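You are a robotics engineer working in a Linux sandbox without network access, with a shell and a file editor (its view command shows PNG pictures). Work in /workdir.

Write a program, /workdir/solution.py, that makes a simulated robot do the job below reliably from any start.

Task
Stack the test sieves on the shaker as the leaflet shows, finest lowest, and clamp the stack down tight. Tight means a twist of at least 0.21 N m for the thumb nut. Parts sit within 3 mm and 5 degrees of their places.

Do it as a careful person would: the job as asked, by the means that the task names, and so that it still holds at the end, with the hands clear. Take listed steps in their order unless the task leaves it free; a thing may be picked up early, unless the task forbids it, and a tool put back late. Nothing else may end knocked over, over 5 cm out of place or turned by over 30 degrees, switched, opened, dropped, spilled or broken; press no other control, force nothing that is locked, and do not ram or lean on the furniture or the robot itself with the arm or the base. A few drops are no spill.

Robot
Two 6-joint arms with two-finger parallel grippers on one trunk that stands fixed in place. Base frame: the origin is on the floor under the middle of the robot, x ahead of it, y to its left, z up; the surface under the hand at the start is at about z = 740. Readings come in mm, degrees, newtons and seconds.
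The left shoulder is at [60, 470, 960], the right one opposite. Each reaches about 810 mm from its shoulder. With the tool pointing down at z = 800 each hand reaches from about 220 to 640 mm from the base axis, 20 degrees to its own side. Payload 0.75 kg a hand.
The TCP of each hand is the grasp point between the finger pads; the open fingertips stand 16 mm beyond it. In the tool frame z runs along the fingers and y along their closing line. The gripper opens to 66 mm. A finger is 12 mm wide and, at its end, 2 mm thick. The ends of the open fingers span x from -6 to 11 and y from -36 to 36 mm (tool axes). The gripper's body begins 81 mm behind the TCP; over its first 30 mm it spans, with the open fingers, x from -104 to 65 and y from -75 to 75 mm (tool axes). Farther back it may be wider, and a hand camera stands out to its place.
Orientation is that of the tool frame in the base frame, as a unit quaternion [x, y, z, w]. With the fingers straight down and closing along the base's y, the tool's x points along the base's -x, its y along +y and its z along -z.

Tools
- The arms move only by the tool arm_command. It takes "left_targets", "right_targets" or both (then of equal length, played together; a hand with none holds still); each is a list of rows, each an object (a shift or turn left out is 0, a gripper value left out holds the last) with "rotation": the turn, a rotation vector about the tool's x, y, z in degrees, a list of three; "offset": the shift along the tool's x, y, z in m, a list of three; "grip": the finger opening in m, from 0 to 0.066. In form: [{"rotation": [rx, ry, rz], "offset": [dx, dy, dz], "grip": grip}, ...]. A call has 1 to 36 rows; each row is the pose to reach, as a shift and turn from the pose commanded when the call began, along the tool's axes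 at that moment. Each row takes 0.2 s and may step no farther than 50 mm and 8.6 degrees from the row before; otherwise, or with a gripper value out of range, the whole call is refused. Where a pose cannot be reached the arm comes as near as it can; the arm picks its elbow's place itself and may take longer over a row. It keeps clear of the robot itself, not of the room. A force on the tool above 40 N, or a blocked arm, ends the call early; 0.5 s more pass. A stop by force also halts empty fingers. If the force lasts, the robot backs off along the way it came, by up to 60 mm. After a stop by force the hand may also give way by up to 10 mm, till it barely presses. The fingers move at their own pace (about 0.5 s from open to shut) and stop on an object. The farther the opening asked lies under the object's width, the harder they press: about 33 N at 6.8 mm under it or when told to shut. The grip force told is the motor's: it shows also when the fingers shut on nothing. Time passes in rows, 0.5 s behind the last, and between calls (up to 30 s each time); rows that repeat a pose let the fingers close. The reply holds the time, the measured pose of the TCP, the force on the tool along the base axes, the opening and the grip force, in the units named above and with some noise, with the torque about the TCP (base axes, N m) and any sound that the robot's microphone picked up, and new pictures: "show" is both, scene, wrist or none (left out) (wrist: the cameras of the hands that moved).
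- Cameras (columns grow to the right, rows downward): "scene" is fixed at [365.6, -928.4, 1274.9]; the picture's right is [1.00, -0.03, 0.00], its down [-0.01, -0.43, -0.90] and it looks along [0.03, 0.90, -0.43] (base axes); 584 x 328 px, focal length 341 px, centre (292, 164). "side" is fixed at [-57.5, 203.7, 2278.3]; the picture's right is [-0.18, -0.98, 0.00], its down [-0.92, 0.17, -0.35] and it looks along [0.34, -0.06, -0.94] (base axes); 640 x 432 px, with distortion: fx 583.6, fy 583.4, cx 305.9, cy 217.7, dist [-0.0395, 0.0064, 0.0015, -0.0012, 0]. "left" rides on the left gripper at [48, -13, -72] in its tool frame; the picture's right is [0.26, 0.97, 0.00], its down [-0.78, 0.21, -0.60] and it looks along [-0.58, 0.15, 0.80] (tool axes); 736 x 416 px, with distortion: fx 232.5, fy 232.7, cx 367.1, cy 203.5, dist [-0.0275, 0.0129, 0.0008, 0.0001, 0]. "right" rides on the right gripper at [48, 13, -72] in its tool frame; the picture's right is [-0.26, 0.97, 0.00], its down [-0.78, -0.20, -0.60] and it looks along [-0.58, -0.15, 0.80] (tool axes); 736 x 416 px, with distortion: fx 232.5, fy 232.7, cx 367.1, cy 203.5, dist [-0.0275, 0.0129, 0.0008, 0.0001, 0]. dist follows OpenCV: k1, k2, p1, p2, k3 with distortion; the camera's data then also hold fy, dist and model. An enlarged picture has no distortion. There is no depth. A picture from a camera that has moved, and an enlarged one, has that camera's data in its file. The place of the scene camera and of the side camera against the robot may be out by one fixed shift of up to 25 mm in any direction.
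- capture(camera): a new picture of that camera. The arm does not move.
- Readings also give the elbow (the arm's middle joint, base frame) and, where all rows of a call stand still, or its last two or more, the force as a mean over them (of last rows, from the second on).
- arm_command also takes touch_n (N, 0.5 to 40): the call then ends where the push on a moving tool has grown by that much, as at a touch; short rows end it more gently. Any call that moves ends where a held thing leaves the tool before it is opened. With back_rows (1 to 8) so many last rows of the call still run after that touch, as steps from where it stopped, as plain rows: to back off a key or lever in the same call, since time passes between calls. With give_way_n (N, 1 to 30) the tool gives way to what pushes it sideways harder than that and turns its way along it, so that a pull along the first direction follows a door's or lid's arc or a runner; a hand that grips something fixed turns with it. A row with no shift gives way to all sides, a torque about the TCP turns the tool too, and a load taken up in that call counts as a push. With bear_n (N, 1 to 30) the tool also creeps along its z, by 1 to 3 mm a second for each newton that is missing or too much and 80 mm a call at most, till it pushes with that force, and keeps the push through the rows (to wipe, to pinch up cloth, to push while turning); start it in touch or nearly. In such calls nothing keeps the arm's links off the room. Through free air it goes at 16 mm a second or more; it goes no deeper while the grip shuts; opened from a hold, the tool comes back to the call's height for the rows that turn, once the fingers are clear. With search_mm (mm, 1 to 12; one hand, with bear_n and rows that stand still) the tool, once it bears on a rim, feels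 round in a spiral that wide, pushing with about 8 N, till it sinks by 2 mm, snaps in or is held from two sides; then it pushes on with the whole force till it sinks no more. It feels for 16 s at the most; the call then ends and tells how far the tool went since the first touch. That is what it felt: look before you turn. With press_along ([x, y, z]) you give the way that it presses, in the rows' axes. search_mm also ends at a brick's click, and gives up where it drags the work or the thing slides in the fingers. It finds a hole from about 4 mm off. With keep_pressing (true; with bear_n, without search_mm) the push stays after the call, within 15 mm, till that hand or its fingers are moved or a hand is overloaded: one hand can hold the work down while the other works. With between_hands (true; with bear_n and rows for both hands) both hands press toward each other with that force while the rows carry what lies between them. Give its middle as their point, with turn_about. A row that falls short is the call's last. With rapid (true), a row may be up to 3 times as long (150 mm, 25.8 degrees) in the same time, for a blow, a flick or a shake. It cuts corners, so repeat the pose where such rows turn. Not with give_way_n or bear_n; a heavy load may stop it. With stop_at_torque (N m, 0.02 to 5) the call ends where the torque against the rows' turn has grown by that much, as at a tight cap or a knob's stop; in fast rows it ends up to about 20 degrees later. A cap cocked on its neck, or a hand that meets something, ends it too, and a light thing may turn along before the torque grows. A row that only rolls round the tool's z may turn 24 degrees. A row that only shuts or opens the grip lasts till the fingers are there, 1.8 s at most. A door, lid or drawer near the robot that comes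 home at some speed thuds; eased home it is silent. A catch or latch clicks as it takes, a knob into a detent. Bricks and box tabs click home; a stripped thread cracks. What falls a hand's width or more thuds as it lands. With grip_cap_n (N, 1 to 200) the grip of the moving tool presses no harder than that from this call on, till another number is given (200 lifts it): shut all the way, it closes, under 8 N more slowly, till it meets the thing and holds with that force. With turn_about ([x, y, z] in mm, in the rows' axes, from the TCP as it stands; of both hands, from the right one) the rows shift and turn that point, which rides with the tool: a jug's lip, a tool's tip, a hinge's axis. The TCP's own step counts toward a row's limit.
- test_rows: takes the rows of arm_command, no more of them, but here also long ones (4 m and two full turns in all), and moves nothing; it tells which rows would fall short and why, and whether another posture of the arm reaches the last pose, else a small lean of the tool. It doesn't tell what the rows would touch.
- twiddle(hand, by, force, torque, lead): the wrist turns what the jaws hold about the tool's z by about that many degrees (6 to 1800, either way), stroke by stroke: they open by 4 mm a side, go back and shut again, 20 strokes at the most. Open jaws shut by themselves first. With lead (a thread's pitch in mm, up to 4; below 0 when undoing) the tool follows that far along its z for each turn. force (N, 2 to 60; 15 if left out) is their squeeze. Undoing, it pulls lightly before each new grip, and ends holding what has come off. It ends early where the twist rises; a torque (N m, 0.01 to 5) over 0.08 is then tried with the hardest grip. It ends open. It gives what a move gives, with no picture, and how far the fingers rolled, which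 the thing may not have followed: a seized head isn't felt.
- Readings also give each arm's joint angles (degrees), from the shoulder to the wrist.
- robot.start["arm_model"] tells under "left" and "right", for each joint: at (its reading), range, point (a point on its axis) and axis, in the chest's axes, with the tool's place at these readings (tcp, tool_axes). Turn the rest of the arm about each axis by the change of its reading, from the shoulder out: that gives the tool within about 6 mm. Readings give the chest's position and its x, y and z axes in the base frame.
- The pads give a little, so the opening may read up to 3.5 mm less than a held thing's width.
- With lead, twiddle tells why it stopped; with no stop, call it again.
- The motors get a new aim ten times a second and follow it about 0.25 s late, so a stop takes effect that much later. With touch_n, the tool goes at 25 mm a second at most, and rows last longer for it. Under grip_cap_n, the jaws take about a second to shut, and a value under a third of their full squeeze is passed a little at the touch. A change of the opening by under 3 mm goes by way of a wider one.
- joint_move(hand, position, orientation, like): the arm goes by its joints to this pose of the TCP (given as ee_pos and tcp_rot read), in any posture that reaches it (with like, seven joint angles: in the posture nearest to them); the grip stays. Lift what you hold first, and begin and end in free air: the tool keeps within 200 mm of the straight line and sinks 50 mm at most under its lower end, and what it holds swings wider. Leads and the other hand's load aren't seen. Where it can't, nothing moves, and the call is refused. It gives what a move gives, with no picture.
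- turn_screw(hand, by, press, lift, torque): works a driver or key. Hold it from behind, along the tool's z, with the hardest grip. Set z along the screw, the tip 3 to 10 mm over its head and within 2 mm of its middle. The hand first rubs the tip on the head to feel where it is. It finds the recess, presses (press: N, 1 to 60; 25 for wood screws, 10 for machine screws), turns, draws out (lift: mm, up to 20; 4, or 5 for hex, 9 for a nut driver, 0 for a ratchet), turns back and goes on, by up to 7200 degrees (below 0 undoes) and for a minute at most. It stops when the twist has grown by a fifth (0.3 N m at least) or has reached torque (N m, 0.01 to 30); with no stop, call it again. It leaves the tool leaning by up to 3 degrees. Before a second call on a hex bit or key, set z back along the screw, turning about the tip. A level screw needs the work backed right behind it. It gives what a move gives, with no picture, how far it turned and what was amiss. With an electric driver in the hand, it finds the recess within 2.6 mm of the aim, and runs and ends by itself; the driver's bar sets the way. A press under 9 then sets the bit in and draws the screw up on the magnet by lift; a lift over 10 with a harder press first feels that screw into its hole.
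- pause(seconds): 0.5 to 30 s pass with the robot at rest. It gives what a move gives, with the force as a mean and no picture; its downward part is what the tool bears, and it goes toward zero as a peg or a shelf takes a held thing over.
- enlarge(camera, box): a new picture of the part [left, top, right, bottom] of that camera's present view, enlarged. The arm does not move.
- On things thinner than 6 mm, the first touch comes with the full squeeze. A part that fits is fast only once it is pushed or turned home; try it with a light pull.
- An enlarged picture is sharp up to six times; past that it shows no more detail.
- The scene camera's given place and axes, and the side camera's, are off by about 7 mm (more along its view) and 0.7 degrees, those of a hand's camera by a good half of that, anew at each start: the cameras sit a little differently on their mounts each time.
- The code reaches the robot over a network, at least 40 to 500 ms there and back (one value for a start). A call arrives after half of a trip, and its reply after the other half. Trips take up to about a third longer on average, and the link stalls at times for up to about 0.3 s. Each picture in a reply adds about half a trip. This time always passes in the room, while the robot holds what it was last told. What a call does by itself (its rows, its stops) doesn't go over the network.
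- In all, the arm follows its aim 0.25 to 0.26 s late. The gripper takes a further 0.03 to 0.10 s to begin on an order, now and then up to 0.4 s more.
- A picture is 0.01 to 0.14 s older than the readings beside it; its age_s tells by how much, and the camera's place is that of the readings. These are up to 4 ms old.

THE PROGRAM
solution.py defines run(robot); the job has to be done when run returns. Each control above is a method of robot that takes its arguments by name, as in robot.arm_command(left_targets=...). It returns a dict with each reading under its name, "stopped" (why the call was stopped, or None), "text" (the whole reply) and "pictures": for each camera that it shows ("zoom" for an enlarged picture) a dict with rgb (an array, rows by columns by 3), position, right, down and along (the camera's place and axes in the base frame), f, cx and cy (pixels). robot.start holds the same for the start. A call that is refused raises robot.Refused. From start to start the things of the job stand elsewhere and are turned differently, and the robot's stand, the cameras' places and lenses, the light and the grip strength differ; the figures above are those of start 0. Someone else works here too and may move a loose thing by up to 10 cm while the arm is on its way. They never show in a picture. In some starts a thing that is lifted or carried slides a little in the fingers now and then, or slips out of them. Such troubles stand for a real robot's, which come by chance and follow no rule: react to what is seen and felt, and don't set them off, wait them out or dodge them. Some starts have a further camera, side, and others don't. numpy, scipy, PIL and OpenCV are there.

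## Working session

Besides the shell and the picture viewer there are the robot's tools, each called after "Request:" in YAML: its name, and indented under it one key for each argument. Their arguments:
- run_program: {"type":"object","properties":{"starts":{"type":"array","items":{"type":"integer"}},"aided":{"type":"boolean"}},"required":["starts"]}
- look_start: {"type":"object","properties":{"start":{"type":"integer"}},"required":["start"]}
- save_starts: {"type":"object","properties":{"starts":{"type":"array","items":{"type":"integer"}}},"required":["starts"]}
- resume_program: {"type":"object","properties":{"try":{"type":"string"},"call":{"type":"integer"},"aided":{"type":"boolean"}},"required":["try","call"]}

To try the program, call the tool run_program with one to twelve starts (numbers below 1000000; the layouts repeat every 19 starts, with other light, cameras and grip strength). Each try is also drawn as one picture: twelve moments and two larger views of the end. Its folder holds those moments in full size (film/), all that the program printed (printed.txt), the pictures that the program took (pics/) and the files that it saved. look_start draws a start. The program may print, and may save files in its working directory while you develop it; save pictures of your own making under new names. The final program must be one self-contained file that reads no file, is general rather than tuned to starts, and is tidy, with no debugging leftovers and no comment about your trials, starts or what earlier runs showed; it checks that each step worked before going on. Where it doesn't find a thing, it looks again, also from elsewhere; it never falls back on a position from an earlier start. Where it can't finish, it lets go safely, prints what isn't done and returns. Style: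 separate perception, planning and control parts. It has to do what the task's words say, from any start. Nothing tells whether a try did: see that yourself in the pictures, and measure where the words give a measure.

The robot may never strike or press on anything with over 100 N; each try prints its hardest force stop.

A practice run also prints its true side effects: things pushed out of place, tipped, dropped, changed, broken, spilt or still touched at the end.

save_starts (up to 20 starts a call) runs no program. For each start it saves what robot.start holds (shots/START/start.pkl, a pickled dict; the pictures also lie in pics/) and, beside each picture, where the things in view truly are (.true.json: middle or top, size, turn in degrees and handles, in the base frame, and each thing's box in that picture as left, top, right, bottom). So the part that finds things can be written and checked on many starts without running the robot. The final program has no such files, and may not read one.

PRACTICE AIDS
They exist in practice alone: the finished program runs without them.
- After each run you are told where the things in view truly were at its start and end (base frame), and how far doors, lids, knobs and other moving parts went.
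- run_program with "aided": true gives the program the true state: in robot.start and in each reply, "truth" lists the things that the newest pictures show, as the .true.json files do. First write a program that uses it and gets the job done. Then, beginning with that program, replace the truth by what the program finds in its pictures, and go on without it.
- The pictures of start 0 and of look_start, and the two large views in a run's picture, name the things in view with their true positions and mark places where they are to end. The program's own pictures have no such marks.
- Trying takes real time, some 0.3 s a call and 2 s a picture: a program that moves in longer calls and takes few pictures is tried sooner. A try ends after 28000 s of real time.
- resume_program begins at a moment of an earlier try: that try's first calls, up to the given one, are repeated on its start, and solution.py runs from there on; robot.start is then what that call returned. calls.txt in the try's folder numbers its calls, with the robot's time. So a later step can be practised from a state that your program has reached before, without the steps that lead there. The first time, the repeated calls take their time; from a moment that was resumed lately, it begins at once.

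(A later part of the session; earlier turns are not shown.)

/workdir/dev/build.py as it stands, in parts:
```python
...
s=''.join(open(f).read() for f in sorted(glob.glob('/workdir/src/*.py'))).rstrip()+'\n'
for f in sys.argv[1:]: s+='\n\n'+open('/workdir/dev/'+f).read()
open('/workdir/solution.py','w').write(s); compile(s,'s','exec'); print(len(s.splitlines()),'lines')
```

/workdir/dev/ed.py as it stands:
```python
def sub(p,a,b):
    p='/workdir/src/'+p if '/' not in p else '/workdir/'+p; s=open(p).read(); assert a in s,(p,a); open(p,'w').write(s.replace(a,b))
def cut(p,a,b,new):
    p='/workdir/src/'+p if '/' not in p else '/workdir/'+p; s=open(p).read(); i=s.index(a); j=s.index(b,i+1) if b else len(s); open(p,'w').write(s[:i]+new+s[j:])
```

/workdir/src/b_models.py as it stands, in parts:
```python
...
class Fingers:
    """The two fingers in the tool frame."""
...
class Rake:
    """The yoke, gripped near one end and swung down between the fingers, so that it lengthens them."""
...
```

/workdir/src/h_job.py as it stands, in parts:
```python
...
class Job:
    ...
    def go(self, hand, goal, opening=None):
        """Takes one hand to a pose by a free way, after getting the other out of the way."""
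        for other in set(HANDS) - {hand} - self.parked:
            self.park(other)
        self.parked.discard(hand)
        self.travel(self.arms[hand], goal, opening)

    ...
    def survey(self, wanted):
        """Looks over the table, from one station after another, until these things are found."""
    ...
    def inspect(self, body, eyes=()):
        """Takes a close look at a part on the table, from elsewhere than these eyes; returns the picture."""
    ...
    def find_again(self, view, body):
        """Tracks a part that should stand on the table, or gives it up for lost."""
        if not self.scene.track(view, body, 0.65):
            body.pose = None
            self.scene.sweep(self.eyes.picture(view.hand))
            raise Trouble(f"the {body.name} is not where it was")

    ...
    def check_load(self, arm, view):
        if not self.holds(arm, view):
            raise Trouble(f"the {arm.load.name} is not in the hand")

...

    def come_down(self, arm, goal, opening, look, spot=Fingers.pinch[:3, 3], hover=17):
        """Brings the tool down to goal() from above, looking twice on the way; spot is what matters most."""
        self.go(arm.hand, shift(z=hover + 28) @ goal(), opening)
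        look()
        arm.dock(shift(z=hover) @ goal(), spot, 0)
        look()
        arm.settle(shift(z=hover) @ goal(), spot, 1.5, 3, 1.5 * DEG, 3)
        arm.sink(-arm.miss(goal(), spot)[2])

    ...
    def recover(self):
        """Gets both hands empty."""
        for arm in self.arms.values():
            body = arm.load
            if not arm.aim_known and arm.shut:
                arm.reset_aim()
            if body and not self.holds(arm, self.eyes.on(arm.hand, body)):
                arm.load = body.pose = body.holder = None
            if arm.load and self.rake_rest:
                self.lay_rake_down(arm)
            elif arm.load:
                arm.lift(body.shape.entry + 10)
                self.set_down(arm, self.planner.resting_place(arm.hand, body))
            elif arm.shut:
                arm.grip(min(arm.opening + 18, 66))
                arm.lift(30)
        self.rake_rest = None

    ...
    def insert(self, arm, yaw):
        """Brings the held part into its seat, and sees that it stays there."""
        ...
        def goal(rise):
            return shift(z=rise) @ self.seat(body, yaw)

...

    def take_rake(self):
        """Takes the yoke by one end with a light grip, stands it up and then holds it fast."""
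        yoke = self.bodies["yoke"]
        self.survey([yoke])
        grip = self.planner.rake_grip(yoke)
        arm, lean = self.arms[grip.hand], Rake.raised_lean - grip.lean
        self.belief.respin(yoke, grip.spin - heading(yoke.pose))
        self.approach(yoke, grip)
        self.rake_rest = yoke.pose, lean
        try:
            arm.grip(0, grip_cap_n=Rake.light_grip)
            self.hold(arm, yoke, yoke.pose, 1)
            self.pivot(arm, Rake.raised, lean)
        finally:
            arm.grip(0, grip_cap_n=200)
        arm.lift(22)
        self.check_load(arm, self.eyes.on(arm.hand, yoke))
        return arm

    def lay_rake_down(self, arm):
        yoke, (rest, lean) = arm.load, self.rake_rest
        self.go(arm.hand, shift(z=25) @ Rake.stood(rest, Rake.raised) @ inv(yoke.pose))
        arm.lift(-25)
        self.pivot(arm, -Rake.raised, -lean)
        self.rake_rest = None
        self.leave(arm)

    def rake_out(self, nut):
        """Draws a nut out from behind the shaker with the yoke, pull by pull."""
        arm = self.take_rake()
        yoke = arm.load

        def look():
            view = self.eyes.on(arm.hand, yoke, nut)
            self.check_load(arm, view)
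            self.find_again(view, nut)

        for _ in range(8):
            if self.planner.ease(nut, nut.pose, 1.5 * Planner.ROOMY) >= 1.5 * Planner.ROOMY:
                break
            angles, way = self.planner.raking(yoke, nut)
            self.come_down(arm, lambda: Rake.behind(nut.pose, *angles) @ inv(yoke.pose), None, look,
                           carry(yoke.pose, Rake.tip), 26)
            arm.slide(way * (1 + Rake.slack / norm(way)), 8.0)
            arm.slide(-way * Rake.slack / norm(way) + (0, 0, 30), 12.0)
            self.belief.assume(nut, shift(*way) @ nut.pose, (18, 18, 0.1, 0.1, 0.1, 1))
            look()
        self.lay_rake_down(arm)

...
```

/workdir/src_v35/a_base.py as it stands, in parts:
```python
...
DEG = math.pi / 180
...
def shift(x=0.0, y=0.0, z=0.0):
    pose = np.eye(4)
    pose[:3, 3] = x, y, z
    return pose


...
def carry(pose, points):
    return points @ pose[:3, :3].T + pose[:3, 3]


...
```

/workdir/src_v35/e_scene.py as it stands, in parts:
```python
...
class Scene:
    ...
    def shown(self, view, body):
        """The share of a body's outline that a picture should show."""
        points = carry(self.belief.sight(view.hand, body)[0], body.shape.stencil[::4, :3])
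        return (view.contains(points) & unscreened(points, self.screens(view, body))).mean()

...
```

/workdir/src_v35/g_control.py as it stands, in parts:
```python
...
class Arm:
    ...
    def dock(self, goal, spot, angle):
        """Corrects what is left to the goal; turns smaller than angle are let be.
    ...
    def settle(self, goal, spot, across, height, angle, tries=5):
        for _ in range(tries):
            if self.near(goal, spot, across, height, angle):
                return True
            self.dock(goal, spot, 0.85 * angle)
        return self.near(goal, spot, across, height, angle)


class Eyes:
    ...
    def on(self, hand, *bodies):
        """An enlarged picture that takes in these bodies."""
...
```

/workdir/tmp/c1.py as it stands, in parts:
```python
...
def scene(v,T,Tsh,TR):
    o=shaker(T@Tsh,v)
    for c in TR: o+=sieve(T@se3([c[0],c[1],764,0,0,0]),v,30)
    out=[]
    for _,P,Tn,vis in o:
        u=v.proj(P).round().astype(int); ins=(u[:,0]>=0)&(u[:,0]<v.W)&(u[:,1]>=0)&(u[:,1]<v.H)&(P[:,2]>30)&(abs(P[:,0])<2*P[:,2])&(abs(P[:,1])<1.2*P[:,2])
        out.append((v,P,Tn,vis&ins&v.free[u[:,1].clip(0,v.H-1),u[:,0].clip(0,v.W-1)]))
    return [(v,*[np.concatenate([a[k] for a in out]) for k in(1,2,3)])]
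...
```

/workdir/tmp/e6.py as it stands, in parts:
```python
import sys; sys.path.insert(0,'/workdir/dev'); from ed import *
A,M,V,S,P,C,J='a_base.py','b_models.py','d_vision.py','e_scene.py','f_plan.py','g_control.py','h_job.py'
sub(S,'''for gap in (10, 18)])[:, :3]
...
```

```bash
cd /workdir && for s in 0 11; do echo == $s; sed -n '/rake_out/,$p' runs/038_start$s/log.txt | cut -c1-220; done
```

```text
== 0
[16 30s]  rake_out first nut
[18 34s]   look 7 right [130.  46. 616. 320.]
[18 34s]     track yoke OK sup 0.97 sh 1.00 sc 0.74 [-0.45 -0.16  1.25 -0.23  0.24 -0.07]
[20 36s]   dock [ -0.42  -1.64 -26.32  -0.09   0.35  -0.25] -> [-0.6   1.08 -1.31 -0.09 -0.14  0.56]
[21 36s]   look 8 right [105.  47. 643. 351.]
[21 36s]     track yoke OK sup 1.00 sh 1.00 sc 0.75 [-0.03 -0.27 -0.15  0.05 -0.15  0.05]
[22 37s]   sink 18.2 [ 0.03  1.05  0.66  0.24 -0.07 -0.14] F [-0.2  -0.1   3.3   0.    0.1   0.02] w 43.6
[27 45s]   look 9 right [153.  36. 594. 286.]
[27 45s]     track yoke OK sup 0.99 sh 1.00 sc 0.82 [ 4.09 -1.91 -3.25 -0.32 -4.54 -0.12]
[27 45s] DRAG [628.06  73.45 758.02] [270.  40. -16.] [ -0. -75.   0.] held [-0.03  0.    1.  ] [-68.7   -0.16   0.27] 0.1s
[29 52s]   look 10 right [132.   0. 583. 254.]
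[29 52s]     track yoke OK sup 1.00 sh 1.00 sc 0.85 [ 0.2  -0.06 -0.49  0.23  0.15  0.03]
[29 52s]     track first nut FAIL sup 1.00 sh 0.17 sc 0.90 [-4.83 -0.28 -6.16 -0.19  0.74  0.08]
[30 52s]   look 11 right None
[30 52s]     track shaker OK sup 0.99 sh 0.33 sc 0.80 [-4.68 -3.06 -3.5  -0.21  0.09  0.13]
[30 52s]     track yellow OK sup 0.97 sh 0.93 sc 0.68 [ 0.96  1.05 -0.48 -0.04  0.07  0.04]
[30 52s]     track red OK sup 1.00 sh 0.75 sc 0.71 [ 0.65  0.33  0.41  0.29 -0.08 -0.1 ]
[30 52s]     track cover OK sup 0.86 sh 1.00 sc 0.58 [ 0.64  0.03 -0.06 -0.    0.   -0.05]
[30 52s] TROUBLE Trouble('the first nut is not where it was')
[31 52s]   look 12 right [136.  21. 578. 270.]
[31 52s]     track yoke OK sup 1.00 sh 1.00 sc 0.85 [ 0.07 -0.04 -0.05  0.09 -0.01  0.02]
[34 64s]  release yoke [ 0.    0.    1.13  0.14 -0.43  0.  ]
[37 67s]   look 13 right [127.  61. 631. 346.]
[37 67s]     track yoke OK sup 1.00 sh 1.00 sc 0.78 [-6.29  0.55  0.41 -0.01  0.13 -0.39]
[37 67s]  rests True [-5.69 -1.34 -0.03  0.    0.01 -0.47]
[37 67s]  rake_out first nut
[39 68s]   look 14 right [126.  44. 616. 321.]
[39 68s]     track yoke OK sup 1.00 sh 1.00 sc 0.77 [-0.45 -0.01  0.35 -0.07  0.09 -0.01]
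[41 70s]   dock [ -2.05  -1.34 -27.71  -0.21   0.1    0.19] -> [ 1.06  1.11 -0.34  0.03  0.35 -0.12]
[42 70s]   look 15 right [108.  49. 642. 351.]
[42 70s]     track yoke OK sup 0.97 sh 1.00 sc 0.75 [ 0.02 -0.13 -0.27 -0.05 -0.14  0.04]
[43 71s]   sink 17.4 [ 0.54  0.65 -0.72  0.04 -0.06  0.1 ] F [ 1.8   0.7   3.2  -0.02  0.1  -0.08] w 44.3
[48 80s]   look 16 right [157.  33. 599. 282.]
[48 80s]     track yoke OK sup 1.00 sh 0.97 sc 0.83 [ 4.43 -3.43 -2.03 -1.34 -2.36 -0.31]
[48 80s] TROUBLE TypeError("'NoneType' object is not subscriptable")
[48 80s] Traceback (most recent call last):
  File "solution.py", line 2192, in run
    try: main(spy)
         ~~~~^^^^^
  File "solution.py", line 2204, in main
    job.persist(job.rake_out, nut, tries=2)
    ~~~~~~~~~~~^^^^^^^^^^^^^^^^^^^^^^^^^^^^
  File "solution.py", line 2098, in <lambda>
    old = getattr(cls, name); setattr(cls, name, lambda self, *a, **k: f(old, self, *a, **k))
                                                                       ~^^^^^^^^^^^^^^^^^^^^
  File "solution.py", line 2152, in _
    return old(self, logged, *a, **k)
  File "solution.py", line 2009, in persist
    return step(*arguments)
  File "solution.py", line 2150, in logged
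    try: return step(*a)
                ~~~~^^^^
  File "solution.py", line 2098, in <lambda>
    old = getattr(cls, name); setattr(cls, name, lambda self, *a, **k: f(old, self, *a, **k))
                                                                       ~^^^^^^^^^^^^^^^^^^^^
  File "solution.py", line 2143, in _h
    r = old(self, *a, **k)
  File "solution.py", line 1912, in rake_out
    if self.planner.ease(nut, nut.pose, 1.5 * Planner.ROOMY) >= 1.5 * Planner.ROOMY:
       ~~~~~~~~~~~~~~~~~^^^^^^^^^^^^^^^^^^^^^^^^^^^^^^^^^^^^
  File "solution.py", line 1170, in ease
    for grip in self.grips(body.shape, self.spins_on(body, pose)):
                                       ~~~~~~~~~~~~~^^^^^^^^^^^^
  File "solution.py", line 1071, in spins_on
    return heading(pose) + (np.array([0, math.pi]) if body.shape.period else self.SPINS)
           ~~~~~~~^^^^^^
  File "solution.py", line 83, in heading
    return math.atan2(pose[1, 0], pose[0, 0])
                      ~~~~^^^^^^
TypeError: 'NoneType' object is not subscriptable

[48 80s] END cpu 16
== 11
[16 37s]  rake_out second nut
[18 41s]   look 7 right [135.  71. 608. 338.]
[18 41s]     track yoke OK sup 0.99 sh 1.00 sc 0.78 [ 0.17  2.08  2.12 -0.02  0.85  0.07]
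[20 44s]   dock [ -0.06   0.96 -26.02  -0.18   0.97   0.05] -> [-0.75 -0.57 -0.3   0.05 -0.15  0.27]
[21 44s]   look 8 right [104.  74. 633. 373.]
[21 44s]     track yoke OK sup 1.00 sh 1.00 sc 0.79 [ 0.27  0.07  0.51 -0.13  0.57 -0.09]
[22 46s]   sink 16.8 [ 2.66 -0.38  0.09 -0.37 -0.59 -0.74] F [-0.4   1.1   3.1  -0.09  0.09  0.  ] w 44.4
[27 56s]   look 9 right [131.  35. 573. 284.]
[27 56s]     track yoke OK sup 0.97 sh 0.96 sc 0.77 [ 5.45  1.12 -0.13 -0.59 -4.75  0.46]
[27 56s] DRAG [651.92  46.96 757.99] [255.  40.  -8.] [-19.41 -72.44   0.  ] held [-0.03  0.    1.  ] [-72.66   0.06  -1.58] 0.2s
[29 62s]   look 10 right [126.   0. 568. 250.]
[29 62s]     track yoke OK sup 0.94 sh 0.96 sc 0.71 [ 0.29  0.03 -0.79  0.14  0.44  0.06]
[29 62s]     track second nut OK sup 0.95 sh 0.88 sc 0.76 [ 1.63  0.21  0.5   0.04 -0.18 -0.02]
[31 66s]   dock [  2.71   3.08 -18.09   0.99  -0.59   0.19] -> [ 2.41 -0.99  0.54  0.13 -0.09 -0.55]
[32 66s]   look 11 right [126.   0. 568. 250.]
[32 66s]     track yoke OK sup 0.99 sh 0.96 sc 0.81 [ 0.12 -0.08 -0.02  0.02  0.01 -0.03]
[32 66s]     track second nut OK sup 0.97 sh 1.00 sc 0.78 [ 0.06 -0.04 -0.2  -0.01 -0.05 -0.02]
[33 68s]   sink 26.1 [ 0.58  0.78 -2.64 -0.11  0.04 -0.01] F [ 2.1   1.7   2.   -0.07  0.1   0.04] w 23.6
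[34 71s]   SLIDE [-22.  -82.1   0. ] [ 0.78 -1.89 -0.42 -0.33 -0.09 -0.33] [12.4   6.5  -5.5  -0.06  0.07  0.06]
[35 73s]   SLIDE [ 2.59  9.66 30.  ] [-0.21  3.18  2.09  0.22 -0.11  0.28] [ 1.3  -0.4  -7.3  -0.01 -0.04 -0.04]
[36 73s]   look 12 right [126.   0. 568. 250.]
[36 73s]     track yoke OK sup 0.99 sh 0.96 sc 0.81 [ 0.27 -0.09 -1.99 -0.02  1.54 -0.07]
[36 73s]     track second nut OK sup 0.96 sh 1.00 sc 0.76 [-0.73  3.19 -0.82 -0.21 -0.06  0.02]
[36 73s] DRAG [631.67 -22.38 757.99] [255.  48.  -8.] [-19.41 -72.44   0.  ] held [0. 0. 1.] [-73.09   0.1   -1.31] 0.1s
[38 76s]   look 13 right [126.   0. 568. 250.]
[38 76s]     track yoke OK sup 0.97 sh 0.96 sc 0.80 [ 0.16  0.07 -1.43 -0.    1.11  0.05]
[38 76s]     track second nut OK sup 0.97 sh 0.68 sc 0.80 [ 0.13  1.95 -0.44  0.01 -0.03 -0.17]
[40 80s]   dock [  1.96   4.32 -20.98   1.6   -0.69  -0.38] -> [ 2.88  0.37  2.01 -0.07 -0.23 -0.11]
[41 80s]   look 14 right [126.   0. 569. 250.]
[41 80s]     track yoke OK sup 1.00 sh 0.96 sc 0.83 [ 0.11 -0.01 -0.03 -0.03  0.07  0.  ]
[41 80s]     track second nut OK sup 0.98 sh 0.97 sc 0.77 [-0.03  0.18 -0.32 -0.08 -0.04  0.05]
[42 82s]   sink 24.1 [ 1.04  0.99 -0.72 -0.   -0.13 -0.04] F [ 1.3   1.6   1.9  -0.12  0.15  0.03] w 23.6
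[43 85s]   SLIDE [-22.  -82.1   0. ] [ 0.04 -2.46 -1.28 -0.24  0.43 -0.39] [10.1   4.7  -5.5   0.12 -0.06 -0.05]
[44 87s]   SLIDE [ 2.59  9.66 30.  ] [ 0.36  1.96  0.74  0.33 -0.35  0.25] [ 0.7  -0.9  -6.2  -0.01 -0.04 -0.04]
[45 87s]   look 15 right [126.   0. 569. 250.]
[45 87s]     track yoke OK sup 0.99 sh 0.96 sc 0.82 [ 0.01  0.    0.41 -0.05 -0.33 -0.01]
[45 87s]     track second nut OK sup 0.99 sh 0.93 sc 0.78 [ 0.03  4.85 -0.42 -0.09 -0.05  0.07]
[45 87s] DRAG [611.88 -89.4  757.98] [292.5  64.  -16. ] [ 28.7  -69.29   0.  ] held [0.01 0.   1.  ] [-73.26   0.1   -1.34] 0.1s
[47 91s]   look 16 right [126.   0. 569. 250.]
[47 91s]     track yoke OK sup 1.00 sh 0.96 sc 0.81 [0.04 0.01 0.01 0.04 0.01 0.01]
[47 91s]     track second nut OK sup 0.94 sh 0.84 sc 0.74 [-0.58  0.62 -0.67  0.01  0.06  0.01]
[49 95s]   dock [ -0.86   4.78 -24.64   0.78  -0.06   0.15] -> [ 1.55 -1.91  2.05 -0.14 -0.07 -0.18]
[50 95s]   look 17 right [126.   0. 569. 250.]
[50 95s]     track yoke OK sup 0.99 sh 0.96 sc 0.81 [ 0.07 -0.01  0.   -0.    0.02  0.01]
[50 95s]     track second nut OK sup 0.89 sh 0.99 sc 0.74 [-0.18  0.44 -0.44 -0.09 -0.04  0.04]
[52 98s]   dock [ 1.44 -2.01  3.28 -0.22 -0.32 -0.14] -> [ 0.5  -0.28 -1.82 -0.24 -0.23 -0.4 ]
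[53 99s]   sink 27.8 [ 0.57  0.56  0.6  -0.04 -0.09 -0.05] F [ 2.2   1.8   1.8  -0.13  0.12 -0.04] w 23.6
[54 103s]   SLIDE [ 32.53 -78.53   0.  ] [ 0.89 -2.36 -2.39 -0.31 -0.14 -0.07] [-15.1   -1.6   -2.2   -0.07   0.    -0.09]
[55 105s]   SLIDE [-3.83  9.24 30.  ] [-2.09  3.43 -0.97  0.32  0.31  0.22] [12.8   2.8  -3.6   0.03  0.14  0.13]
[56 105s]   look 18 right [126.   0. 569. 250.]
[56 105s]     track yoke OK sup 0.96 sh 0.96 sc 0.79 [ 0.02  0.02  0.7   0.09 -0.53  0.04]
[56 105s]     track second nut OK sup 0.91 sh 1.00 sc 0.74 [ 0.16  8.36 -0.41 -0.11 -0.01  0.02]
[59 118s]  release yoke [ 0.    0.    0.9   0.09 -0.    0.  ]
[62 121s]   look 19 right [136.  90. 621. 365.]
[62 121s]     track yoke OK sup 1.00 sh 1.00 sc 0.80 [-4.29  0.08  0.19 -0.06  0.4  -0.54]
[62 121s]  rests True [-3.24  0.34  0.02 -0.    0.02 -0.44]
[62 121s] AT [ 640.02 -150.37  757.98] [ 412.27 -354.07  754.02]
[62 121s] END cpu 19
```

```bash
cd /workdir && python - <<'E'
import sys; sys.path.insert(0,'/workdir/dev')
from ed import *
sub('h_job.py','''    def take_rake(self):
        """Takes the yoke by one end with a light grip, stands it up and then holds it fast."""
        yoke = self.bodies["yoke"]
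        self.survey([yoke])
''','''    def take_rake(self, yoke):
        """Takes the yoke by one end with a light grip, stands it up and then holds it fast."""
''')
sub('h_job.py','''        arm = self.take_rake()
        yoke = arm.load

        def look():
            view = self.eyes.on(arm.hand, yoke, nut)
            self.check_load(arm, view)
            self.find_again(view, nut)
''','''        yoke = self.bodies["yoke"]
        self.survey([yoke, nut])
        arm = self.take_rake(yoke)

        def look():
            view = self.eyes.on(arm.hand, yoke, nut)
            self.check_load(arm, view)
            if self.scene.shown(view, nut) > 0.6:
                self.find_again(view, nut)
''')
sub('h_job.py','carry(yoke.pose, Rake.tip), 26)','carry(yoke.pose, Rake.tip), (36, 22))')
sub('h_job.py','''spot=Fingers.pinch[:3, 3], hover=17):
        """Brings the tool down to goal() from above, looking twice on the way; spot is what matters most."""
        self.go(arm.hand, shift(z=hover + 28) @ goal(), opening)
        look()
        arm.dock(shift(z=hover) @ goal(), spot, 0)
        look()
        arm.settle(shift(z=hover) @ goal(), spot, 1.5, 3, 1.5 * DEG, 3)
''','''spot=Fingers.pinch[:3, 3], heights=(45, 17)):
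        """Brings the tool down to goal(), looking from two heights on the way; spot is the point that matters."""
        high, low = (shift(z=height) for height in heights)
        self.go(arm.hand, high @ goal(), opening)
        look()
        arm.dock(low @ goal(), spot, 0)
        look()
        arm.settle(low @ goal(), spot, 1.5, 3, 1.5 * DEG, 3)
''')
sub('h_job.py','+ (0, 0, 30), 12.0)','+ (0, 0, 24), 12.0)')
sub('h_job.py','''            look()
        self.lay_rake_down(arm)
''','''            look()
        self.lay_rake_down(arm)
        self.inspect(nut)
''')
E
python dev/build.py spy.py
```

```text
2198 lines
```

Request:
run_program:
  starts: [38,44,49,50,36,52,39,40]

```text
start 38: the program ran to its end; ended at 1119 s after 690 calls; force stops 0; side effects: none; picture: runs/039_start38/film.png
truly, at the start (base frame, mm): catch pan middle [408.0, 396.0, 752.0], turned 129.0 degrees; test sieve middle [492.0, -106.0, 752.0], turned -23.0 degrees; test sieve middle [334.0, 263.0, 752.0], turned -137.0 degrees; test sieve middle [560.0, -237.0, 752.0], turned 145.0 degrees; test sieve middle [585.0, 254.0, 752.0], turned -15.0 degrees; test sieve middle [380.0, -232.0, 752.0], turned 4.0 degrees; test sieve middle [461.0, 272.0, 752.0], turned -30.0 degrees; test sieve middle [341.0, 77.0, 752.0], turned -62.0 degrees; sieve cover middle [551.0, 438.0, 753.0], turned 21.0 degrees; clamp yoke middle [444.0, -386.0, 747.0], turned 144.0 degrees; thumb nut middle [621.0, 71.0, 749.0], turned -150.0 degrees; thumb nut middle [302.0, -266.0, 749.0], turned -118.0 degrees
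truly, at the end (base frame, mm): catch pan middle [491.0, 90.0, 798.0], turned 24.0 degrees; test sieve middle [491.0, 90.0, 816.0], turned -88.0 degrees; test sieve middle [492.0, 90.0, 834.0], turned 92.0 degrees; test sieve middle [491.0, 90.0, 852.0], turned 87.0 degrees; test sieve middle [491.0, 90.0, 870.0], turned 88.0 degrees; test sieve middle [491.0, 90.0, 887.0], turned 89.0 degrees; test sieve middle [490.0, 89.0, 905.0], turned 87.0 degrees; test sieve middle [490.0, 89.0, 923.0], turned -137.0 degrees; sieve cover middle [491.0, 89.0, 943.0], turned 6.0 degrees; clamp yoke middle [490.0, 89.0, 965.0], turned -91.0 degrees; thumb nut middle [490.0, 168.0, 981.0], turned -108.0 degrees; thumb nut middle [490.0, 12.0, 981.0], turned 103.0 degrees
The sieves are stacked and clamped.

start 44: the program ran to its end; ended at 1054 s after 650 calls; force stops 0; side effects: none; picture: runs/039_start44/film.png
truly, at the start (base frame, mm): catch pan middle [578.0, 234.0, 752.0], turned -61.0 degrees; test sieve middle [412.0, -145.0, 752.0], turned -138.0 degrees; test sieve middle [447.0, 265.0, 752.0], turned -170.0 degrees; test sieve middle [584.0, -241.0, 752.0], turned -4.0 degrees; test sieve middle [332.0, 70.0, 752.0], turned -71.0 degrees; test sieve middle [374.0, -273.0, 752.0], turned -97.0 degrees; test sieve middle [340.0, 268.0, 752.0], turned -178.0 degrees; test sieve middle [629.0, -107.0, 752.0], turned 138.0 degrees; sieve cover middle [556.0, 516.0, 753.0], turned 57.0 degrees; clamp yoke middle [496.0, -358.0, 747.0], turned -4.0 degrees; thumb nut middle [602.0, 30.0, 749.0], turned -158.0 degrees; thumb nut middle [291.0, -52.0, 749.0], turned -120.0 degrees
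truly, at the end (base frame, mm): catch pan middle [490.0, 40.0, 798.0], turned 43.0 degrees; test sieve middle [490.0, 40.0, 816.0], turned 92.0 degrees; test sieve middle [491.0, 40.0, 834.0], turned -90.0 degrees; test sieve middle [491.0, 40.0, 852.0], turned -87.0 degrees; test sieve middle [491.0, 41.0, 870.0], turned -90.0 degrees; test sieve middle [492.0, 41.0, 887.0], turned 92.0 degrees; test sieve middle [491.0, 41.0, 905.0], turned -89.0 degrees; test sieve middle [491.0, 40.0, 923.0], turned 87.0 degrees; sieve cover middle [491.0, 39.0, 943.0], turned 12.0 degrees; clamp yoke middle [491.0, 39.0, 965.0], turned 90.0 degrees; thumb nut middle [490.0, -38.0, 981.0], turned 175.0 degrees; thumb nut middle [490.0, 118.0, 981.0], turned -124.0 degrees
The sieves are stacked and clamped.

start 49: the program ran to its end; ended at 1263 s after 861 calls; force stops 0; side effects: none; picture: runs/039_start49/film.png
truly, at the start (base frame, mm): catch pan middle [441.0, 242.0, 752.0], turned 120.0 degrees; test sieve middle [335.0, 20.0, 752.0], turned 120.0 degrees; test sieve middle [316.0, 144.0, 752.0], turned -70.0 degrees; test sieve middle [591.0, -203.0, 752.0], turned -89.0 degrees; test sieve middle [567.0, 234.0, 752.0], turned -133.0 degrees; test sieve middle [471.0, -446.0, 752.0], turned 137.0 degrees; test sieve middle [336.0, 383.0, 752.0], turned 161.0 degrees; test sieve middle [338.0, -166.0, 752.0], turned 126.0 degrees; sieve cover middle [462.0, 436.0, 753.0], turned 137.0 degrees; clamp yoke middle [412.0, -351.0, 747.0], turned 7.0 degrees; thumb nut middle [644.0, 54.0, 749.0], turned -15.0 degrees; thumb nut middle [545.0, -114.0, 749.0], turned 131.0 degrees
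truly, at the end (base frame, mm): catch pan middle [489.0, 40.0, 798.0], turned -102.0 degrees; test sieve middle [489.0, 40.0, 816.0], turned 90.0 degrees; test sieve middle [489.0, 39.0, 834.0], turned 90.0 degrees; test sieve middle [490.0, 39.0, 852.0], turned -90.0 degrees; test sieve middle [490.0, 39.0, 870.0], turned -90.0 degrees; test sieve middle [490.0, 39.0, 887.0], turned 105.0 degrees; test sieve middle [490.0, 40.0, 905.0], turned -89.0 degrees; test sieve middle [490.0, 40.0, 923.0], turned 92.0 degrees; sieve cover middle [490.0, 39.0, 943.0], turned 61.0 degrees; clamp yoke middle [491.0, 39.0, 965.0], turned 90.0 degrees; thumb nut middle [490.0, -38.0, 981.0], turned 4.0 degrees; thumb nut middle [490.0, 118.0, 981.0], turned 110.0 degrees
The sieves are stacked and clamped.

start 50: the program ran to its end; ended at 1289 s after 755 calls; force stops 0; side effects: none; picture: runs/039_start50/film.png
truly, at the start (base frame, mm): catch pan middle [474.0, 327.0, 752.0], turned 108.0 degrees; test sieve middle [436.0, -224.0, 752.0], turned -72.0 degrees; test sieve middle [330.0, 105.0, 752.0], turned 155.0 degrees; test sieve middle [666.0, -180.0, 752.0], turned -46.0 degrees; test sieve middle [485.0, 206.0, 752.0], turned 44.0 degrees; test sieve middle [322.0, -303.0, 752.0], turned -12.0 degrees; test sieve middle [353.0, 386.0, 752.0], turned 78.0 degrees; test sieve middle [536.0, -105.0, 752.0], turned 73.0 degrees; sieve cover middle [449.0, 504.0, 753.0], turned 156.0 degrees; clamp yoke middle [465.0, -448.0, 747.0], turned 125.0 degrees; thumb nut middle [594.0, 59.0, 749.0], turned -164.0 degrees; thumb nut middle [406.0, -129.0, 749.0], turned 145.0 degrees
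truly, at the end (base frame, mm): catch pan middle [490.0, 41.0, 798.0], turned -142.0 degrees; test sieve middle [490.0, 41.0, 816.0], turned 93.0 degrees; test sieve middle [491.0, 41.0, 834.0], turned -90.0 degrees; test sieve middle [491.0, 41.0, 852.0], turned -96.0 degrees; test sieve middle [491.0, 40.0, 870.0], turned 144.0 degrees; test sieve middle [491.0, 40.0, 887.0], turned -92.0 degrees; test sieve middle [490.0, 40.0, 905.0], turned 152.0 degrees; test sieve middle [490.0, 40.0, 923.0], turned 80.0 degrees; sieve cover middle [490.0, 40.0, 943.0], turned 53.0 degrees; clamp yoke middle [491.0, 39.0, 965.0], turned -90.0 degrees; thumb nut middle [490.0, -38.0, 981.0], turned -175.0 degrees; thumb nut middle [490.0, 118.0, 981.0], turned 107.0 degrees
The sieves are stacked and clamped.

start 36: the program ran to its end; ended at 1318 s after 840 calls; force stops 0; side effects: none; picture: runs/039_start36/film.png
truly, at the start (base frame, mm): catch pan middle [628.0, 411.0, 752.0], turned 117.0 degrees; test sieve middle [462.0, -100.0, 752.0], turned 54.0 degrees; test sieve middle [432.0, 264.0, 752.0], turned 132.0 degrees; test sieve middle [616.0, -191.0, 752.0], turned 90.0 degrees; test sieve middle [586.0, 294.0, 752.0], turned 159.0 degrees; test sieve middle [447.0, -246.0, 752.0], turned -62.0 degrees; test sieve middle [485.0, 427.0, 752.0], turned 9.0 degrees; test sieve middle [667.0, -60.0, 752.0], turned -151.0 degrees; sieve cover middle [555.0, 577.0, 753.0], turned -109.0 degrees; clamp yoke middle [573.0, -353.0, 747.0], turned -171.0 degrees; thumb nut middle [429.0, 165.0, 749.0], turned 20.0 degrees; thumb nut middle [666.0, 78.0, 749.0], turned -79.0 degrees
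truly, at the end (base frame, mm): catch pan middle [539.0, 90.0, 798.0], turned 22.0 degrees; test sieve middle [540.0, 91.0, 816.0], turned 101.0 degrees; test sieve middle [539.0, 91.0, 834.0], turned -92.0 degrees; test sieve middle [539.0, 90.0, 852.0], turned -100.0 degrees; test sieve middle [539.0, 90.0, 870.0], turned -91.0 degrees; test sieve middle [539.0, 89.0, 887.0], turned -89.0 degrees; test sieve middle [539.0, 89.0, 905.0], turned -94.0 degrees; test sieve middle [539.0, 90.0, 923.0], turned -96.0 degrees; sieve cover middle [540.0, 90.0, 943.0], turned -125.0 degrees; clamp yoke middle [540.0, 90.0, 965.0], turned -90.0 degrees; thumb nut middle [540.0, 168.0, 981.0], turned -33.0 degrees; thumb nut middle [540.0, 12.0, 981.0], turned -107.0 degrees
The sieves are stacked and clamped.

start 52: the program ran to its end; ended at 1326 s after 657 calls; force stops 0; side effects: none; picture: runs/039_start52/film.png
truly, at the start (base frame, mm): catch pan middle [480.0, 534.0, 752.0], turned 91.0 degrees; test sieve middle [444.0, -18.0, 752.0], turned -98.0 degrees; test sieve middle [375.0, 203.0, 752.0], turned 171.0 degrees; test sieve middle [614.0, -85.0, 752.0], turned -81.0 degrees; test sieve middle [602.0, 431.0, 752.0], turned -158.0 degrees; test sieve middle [486.0, -149.0, 752.0], turned 125.0 degrees; test sieve middle [368.0, 539.0, 752.0], turned 21.0 degrees; test sieve middle [678.0, 84.0, 752.0], turned -11.0 degrees; sieve cover middle [596.0, 640.0, 753.0], turned 30.0 degrees; clamp yoke middle [464.0, -265.0, 747.0], turned 13.0 degrees; thumb nut middle [408.0, 90.0, 749.0], turned 112.0 degrees; thumb nut middle [443.0, 347.0, 749.0], turned -160.0 degrees
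truly, at the end (base frame, mm): catch pan middle [540.0, 189.0, 798.0], turned 0.0 degrees; test sieve middle [540.0, 189.0, 816.0], turned -91.0 degrees; test sieve middle [540.0, 188.0, 834.0], turned 90.0 degrees; test sieve middle [541.0, 189.0, 852.0], turned -89.0 degrees; test sieve middle [541.0, 189.0, 870.0], turned 93.0 degrees; test sieve middle [541.0, 190.0, 887.0], turned 93.0 degrees; test sieve middle [541.0, 190.0, 905.0], turned -92.0 degrees; test sieve middle [541.0, 190.0, 923.0], turned 93.0 degrees; sieve cover middle [542.0, 190.0, 943.0], turned -32.0 degrees; clamp yoke middle [541.0, 189.0, 965.0], turned 90.0 degrees; thumb nut middle [540.0, 112.0, 981.0], turned 64.0 degrees; thumb nut middle [540.0, 268.0, 981.0], turned 163.0 degrees
The sieves are stacked and clamped.

start 39: the program ran to its end; ended at 1103 s after 657 calls; force stops 0; side effects: none; picture: runs/039_start39/film.png
truly, at the start (base frame, mm): catch pan middle [561.0, 424.0, 752.0], turned -82.0 degrees; test sieve middle [433.0, -159.0, 752.0], turned -3.0 degrees; test sieve middle [402.0, 238.0, 752.0], turned -73.0 degrees; test sieve middle [536.0, -298.0, 752.0], turned -116.0 degrees; test sieve middle [589.0, 242.0, 752.0], turned 178.0 degrees; test sieve middle [331.0, -304.0, 752.0], turned -87.0 degrees; test sieve middle [419.0, 382.0, 752.0], turned 171.0 degrees; test sieve middle [639.0, -103.0, 752.0], turned 55.0 degrees; sieve cover middle [459.0, 537.0, 753.0], turned 42.0 degrees; clamp yoke middle [464.0, -491.0, 747.0], turned -19.0 degrees; thumb nut middle [372.0, -10.0, 749.0], turned -112.0 degrees; thumb nut middle [348.0, 107.0, 749.0], turned -180.0 degrees
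truly, at the end (base frame, mm): catch pan middle [490.0, 39.0, 798.0], turned 12.0 degrees; test sieve middle [490.0, 39.0, 816.0], turned -94.0 degrees; test sieve middle [491.0, 39.0, 834.0], turned 89.0 degrees; test sieve middle [490.0, 39.0, 852.0], turned -97.0 degrees; test sieve middle [491.0, 38.0, 870.0], turned 89.0 degrees; test sieve middle [491.0, 38.0, 887.0], turned 87.0 degrees; test sieve middle [492.0, 38.0, 905.0], turned -90.0 degrees; test sieve middle [491.0, 39.0, 923.0], turned 82.0 degrees; sieve cover middle [491.0, 39.0, 943.0], turned -62.0 degrees; clamp yoke middle [490.0, 39.0, 965.0], turned 89.0 degrees; thumb nut middle [490.0, -38.0, 981.0], turned -104.0 degrees; thumb nut middle [490.0, 118.0, 981.0], turned 157.0 degrees
The sieves are stacked and clamped.

start 40: the program ran to its end; ended at 1022 s after 595 calls; force stops 0; side effects: none; picture: runs/039_start40/film.png
truly, at the start (base frame, mm): catch pan middle [529.0, 547.0, 752.0], turned -15.0 degrees; test sieve middle [345.0, 2.0, 752.0], turned -102.0 degrees; test sieve middle [447.0, 427.0, 752.0], turned 150.0 degrees; test sieve middle [556.0, -125.0, 752.0], turned -99.0 degrees; test sieve middle [589.0, 408.0, 752.0], turned 153.0 degrees; test sieve middle [352.0, -109.0, 752.0], turned -99.0 degrees; test sieve middle [405.0, 563.0, 752.0], turned 121.0 degrees; test sieve middle [463.0, -1.0, 752.0], turned 2.0 degrees; sieve cover middle [578.0, 681.0, 753.0], turned 101.0 degrees; clamp yoke middle [413.0, -275.0, 747.0], turned 69.0 degrees; thumb nut middle [315.0, 209.0, 749.0], turned 157.0 degrees; thumb nut middle [307.0, 304.0, 749.0], turned 69.0 degrees
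truly, at the end (base frame, mm): catch pan middle [490.0, 190.0, 798.0], turned -105.0 degrees; test sieve middle [490.0, 191.0, 816.0], turned -89.0 degrees; test sieve middle [490.0, 191.0, 834.0], turned 91.0 degrees; test sieve middle [490.0, 190.0, 852.0], turned -86.0 degrees; test sieve middle [490.0, 190.0, 870.0], turned 109.0 degrees; test sieve middle [490.0, 190.0, 887.0], turned -91.0 degrees; test sieve middle [490.0, 190.0, 905.0], turned 86.0 degrees; test sieve middle [490.0, 190.0, 923.0], turned 89.0 degrees; sieve cover middle [490.0, 190.0, 943.0], turned 48.0 degrees; clamp yoke middle [490.0, 191.0, 965.0], turned 90.0 degrees; thumb nut middle [490.0, 112.0, 981.0], turned 88.0 degrees; thumb nut middle [490.0, 268.0, 981.0], turned 62.0 degrees
The sieves are stacked and clamped.
```

```bash
cd /workdir; ls runs | tail -12; for d in runs/039_*; do echo == $d; grep -E "TROUBLE|REFUSED|TWIST|END|Error|CENTRE" $d/log.txt | cut -c1-220 | head -40; done
```

```text
038_start0
038_start11
038_start19
038_start30
039_start36
039_start38
039_start39
039_start40
039_start44
039_start49
039_start50
039_start52
== runs/039_start36
[54 87s] TROUBLE Stopped('the left arm stopped: stopped in row 8 (left hand): the held thing left the tool; the commanded pose is now the measured one')
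[125 176s]  CENTRE [-0.1  -0.92 41.86] -> [-0.1  -0.92 41.86] 0
[150 206s]  CENTRE [-0.02 -1.73 60.65] -> [ 0.48  0.2  60.79] 1
[199 274s]  CENTRE [-0.51  0.75 77.95] -> [-0.51  0.75 77.95] 0
[226 311s]  CENTRE [-2.3   1.14 96.25] -> [ 0.19 -0.48 96.41] 1
[277 374s]  CENTRE [  0.14  -0.79 113.73] -> [  0.14  -0.79 113.73] 0
[302 404s]  CENTRE [  0.16  -0.87 132.6 ] -> [  0.16  -0.87 132.6 ] 0
[358 474s]  CENTRE [ -0.53  -1.52 149.8 ] -> [ -0.31   0.44 152.94] 2
[383 505s]  CENTRE [ -1.32  -0.93 171.33] -> [  0.3    0.32 171.8 ] 1
[390 516s] TROUBLE Trouble('the yoke is not where it was')
[698 1031s]  TWIST 0.32
[837 1312s]  TWIST 0.32999999999999996
[840 1318s] END cpu 117
== runs/039_start38
[49 76s] TROUBLE Trouble('the purple is not where it was')
[77 118s]  CENTRE [ 0.54 -0.81 42.37] -> [ 0.54 -0.81 42.37] 0
[102 152s]  CENTRE [ 0.24  0.11 60.02] -> [ 0.24  0.11 60.02] 0
[129 190s]  CENTRE [ 1.8  -0.45 78.24] -> [ 0.53  0.07 79.44] 1
[152 224s]  CENTRE [ 1.06 -0.15 96.88] -> [ 0.62  0.2  96.47] 1
[180 259s]  CENTRE [  0.52  -0.56 114.06] -> [  0.52  -0.56 114.06] 0
[206 294s]  CENTRE [  0.2    0.13 132.11] -> [  0.2    0.13 132.11] 0
[237 336s]  CENTRE [ -0.53  -0.67 149.38] -> [ -0.53  -0.67 149.38] 0
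[258 363s]  CENTRE [  0.54  -0.54 171.38] -> [  0.54  -0.54 171.38] 0
[529 811s]  TWIST 0.39
[687 1114s]  TWIST 0.39
[690 1119s] END cpu 100
== runs/039_start39
[95 139s]  CENTRE [-0.04 -1.61 43.26] -> [ 0.34 -0.32 43.15] 1
[121 180s]  CENTRE [ 0.71 -0.31 61.63] -> [ 0.71 -0.31 61.63] 0
[151 223s]  CENTRE [ 0.44 -0.31 78.76] -> [ 0.44 -0.31 78.76] 0
[184 268s]  CENTRE [-0.55 -0.14 96.13] -> [-0.55 -0.14 96.13] 0
[235 331s]  CENTRE [  0.99  -2.05 114.66] -> [ -0.31  -1.41 114.55] 3
[265 374s]  CENTRE [  0.16  -2.02 132.5 ] -> [ -0.37  -0.27 132.75] 3
[294 415s]  CENTRE [  1.17  -2.45 150.81] -> [  0.84  -0.32 150.59] 3
[321 454s]  CENTRE [  1.56  -2.17 170.97] -> [  0.67  -0.55 170.4 ] 1
[527 825s]  TWIST 0.35
[654 1097s]  TWIST 0.37
[657 1103s] END cpu 83
== runs/039_start40
[61 97s]  CENTRE [ 1.45 -0.93 42.51] -> [ 0.88  0.   42.46] 1
[90 132s]  CENTRE [-0.2   0.69 60.37] -> [-0.2   0.69 60.37] 0
[143 207s]  CENTRE [-0.08  0.   78.46] -> [-0.08  0.   78.46] 0
[170 245s]  CENTRE [ 0.28  0.44 96.54] -> [ 0.28  0.44 96.54] 0
[192 274s]  CENTRE [  0.25  -1.32 114.18] -> [  0.57   0.59 114.26] 1
[217 307s]  CENTRE [ -0.14  -0.31 132.59] -> [ -0.14  -0.31 132.59] 0
[238 336s]  CENTRE [  0.35  -0.45 150.16] -> [  0.35  -0.45 150.16] 0
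[254 357s] TROUBLE Trouble('the cover is not in the hand')
[288 407s]  CENTRE [  0.89   0.02 173.21] -> [  0.89   0.02 173.21] 0
[460 739s]  TWIST 0.44999999999999996
[592 1015s]  TWIST 0.51
[595 1022s] END cpu 90
== runs/039_start44
[71 108s]  CENTRE [ 0.74  0.08 42.57] -> [ 0.74  0.08 42.57] 0
[96 141s]  CENTRE [ 0.17 -1.38 60.62] -> [ 0.19 -0.86 60.85] 1
[120 177s]  CENTRE [-0.04  0.35 78.26] -> [-0.04  0.35 78.26] 0
[150 212s]  CENTRE [-0.47 -0.87 96.25] -> [-0.47 -0.87 96.25] 0
[180 253s]  CENTRE [  0.75  -0.93 114.68] -> [  0.47  -0.14 114.44] 1
[226 306s]  CENTRE [  0.97  -0.03 131.48] -> [  0.97  -0.03 131.48] 0
[255 353s]  CENTRE [  2.53   1.13 149.9 ] -> [ -0.49  -0.58 154.14] 1
[284 394s]  CENTRE [  0.63  -0.26 170.44] -> [  0.63  -0.26 170.44] 0
[525 798s]  TWIST 0.45000000000000007
[530 809s] TROUBLE Trouble('the first nut is not where it was')
[647 1048s]  TWIST 0.47
[650 1054s] END cpu 94
== runs/039_start49
[114 146s]  CENTRE [-0.46  0.56 42.32] -> [-0.46  0.56 42.32] 0
[151 197s]  CENTRE [-0.14 -0.67 60.51] -> [-0.14 -0.67 60.51] 0
[183 236s]  CENTRE [-0.58 -0.53 78.43] -> [-0.58 -0.53 78.43] 0
[207 268s]  CENTRE [-0.4  -0.25 96.53] -> [-0.4  -0.25 96.53] 0
[235 305s]  CENTRE [  0.08  -0.27 114.1 ] -> [  0.08  -0.27 114.1 ] 0
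[276 352s]  CENTRE [  0.1   -0.48 132.22] -> [  0.1   -0.48 132.22] 0
[306 390s]  CENTRE [  0.04   0.24 150.3 ] -> [  0.04   0.24 150.3 ] 0
[328 419s]  CENTRE [ -0.45  -0.52 170.72] -> [ -0.45  -0.52 170.72] 0
[585 824s]  TWIST 0.55
[595 840s] TROUBLE Trouble('no free way for the arm')
[616 863s] TROUBLE Trouble('no free way for the arm')
[639 888s] TROUBLE Trouble('no free way for the arm')
[662 911s] TROUBLE Trouble('no free way for the arm')
[683 933s] TROUBLE Trouble('no free way for the arm')
[702 954s] TROUBLE Trouble('no free way for the arm')
[858 1257s]  TWIST 0.44999999999999996
[861 1263s] END cpu 154
== runs/039_start50
[76 117s]  CENTRE [ 0.64 -0.38 42.71] -> [ 0.64 -0.38 42.71] 0
[121 171s]  CENTRE [-0.34  0.42 59.44] -> [-0.34  0.42 59.44] 0
[160 222s]  CENTRE [ 0.09 -1.   78.58] -> [ 0.95  0.01 78.71] 1
[184 257s]  CENTRE [ 0.27 -0.52 95.45] -> [ 0.27 -0.52 95.45] 0
[214 304s]  CENTRE [  1.69   0.8  114.85] -> [  0.72  -0.44 114.96] 1
[244 349s]  CENTRE [  0.3   -1.42 131.56] -> [  0.09  -0.72 132.65] 1
[274 400s] TROUBLE Trouble('the black is not where it was')
[315 458s]  CENTRE [ -4.82   3.14 148.06] -> [ -5.05   3.65 150.73] 3
[342 495s]  CENTRE [  0.97   0.34 169.65] -> [ -0.05  -0.52 170.66] 1
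[590 953s]  TWIST 0.30000000000000004
[621 1002s]  TWIST 0.31999999999999995
[752 1282s]  TWIST 0.32999999999999996
[755 1289s] END cpu 108
== runs/039_start52
[91 183s]  CENTRE [-0.31 -0.36 42.52] -> [-0.31 -0.36 42.52] 0
[112 217s]  CENTRE [-0.49 -0.69 60.1 ] -> [-0.49 -0.69 60.1 ] 0
[156 294s]  CENTRE [ 0.14 -0.46 78.4 ] -> [ 0.14 -0.46 78.4 ] 0
[185 344s]  CENTRE [ 0.33 -0.48 96.04] -> [ 0.33 -0.48 96.04] 0
[230 421s]  CENTRE [  0.53  -0.86 113.63] -> [ -0.19   0.19 114.3 ] 1
[255 466s]  CENTRE [ -0.45  -0.27 132.49] -> [ -0.45  -0.27 132.49] 0
[299 547s]  CENTRE [  0.6    0.21 149.7 ] -> [  0.6    0.21 149.7 ] 0
[326 591s]  CENTRE [  0.81  -0.27 171.27] -> [  0.81  -0.27 171.27] 0
[521 1008s]  TWIST 0.43000000000000005
[654 1319s]  TWIST 0.44000000000000006
[657 1326s] END cpu 105
```

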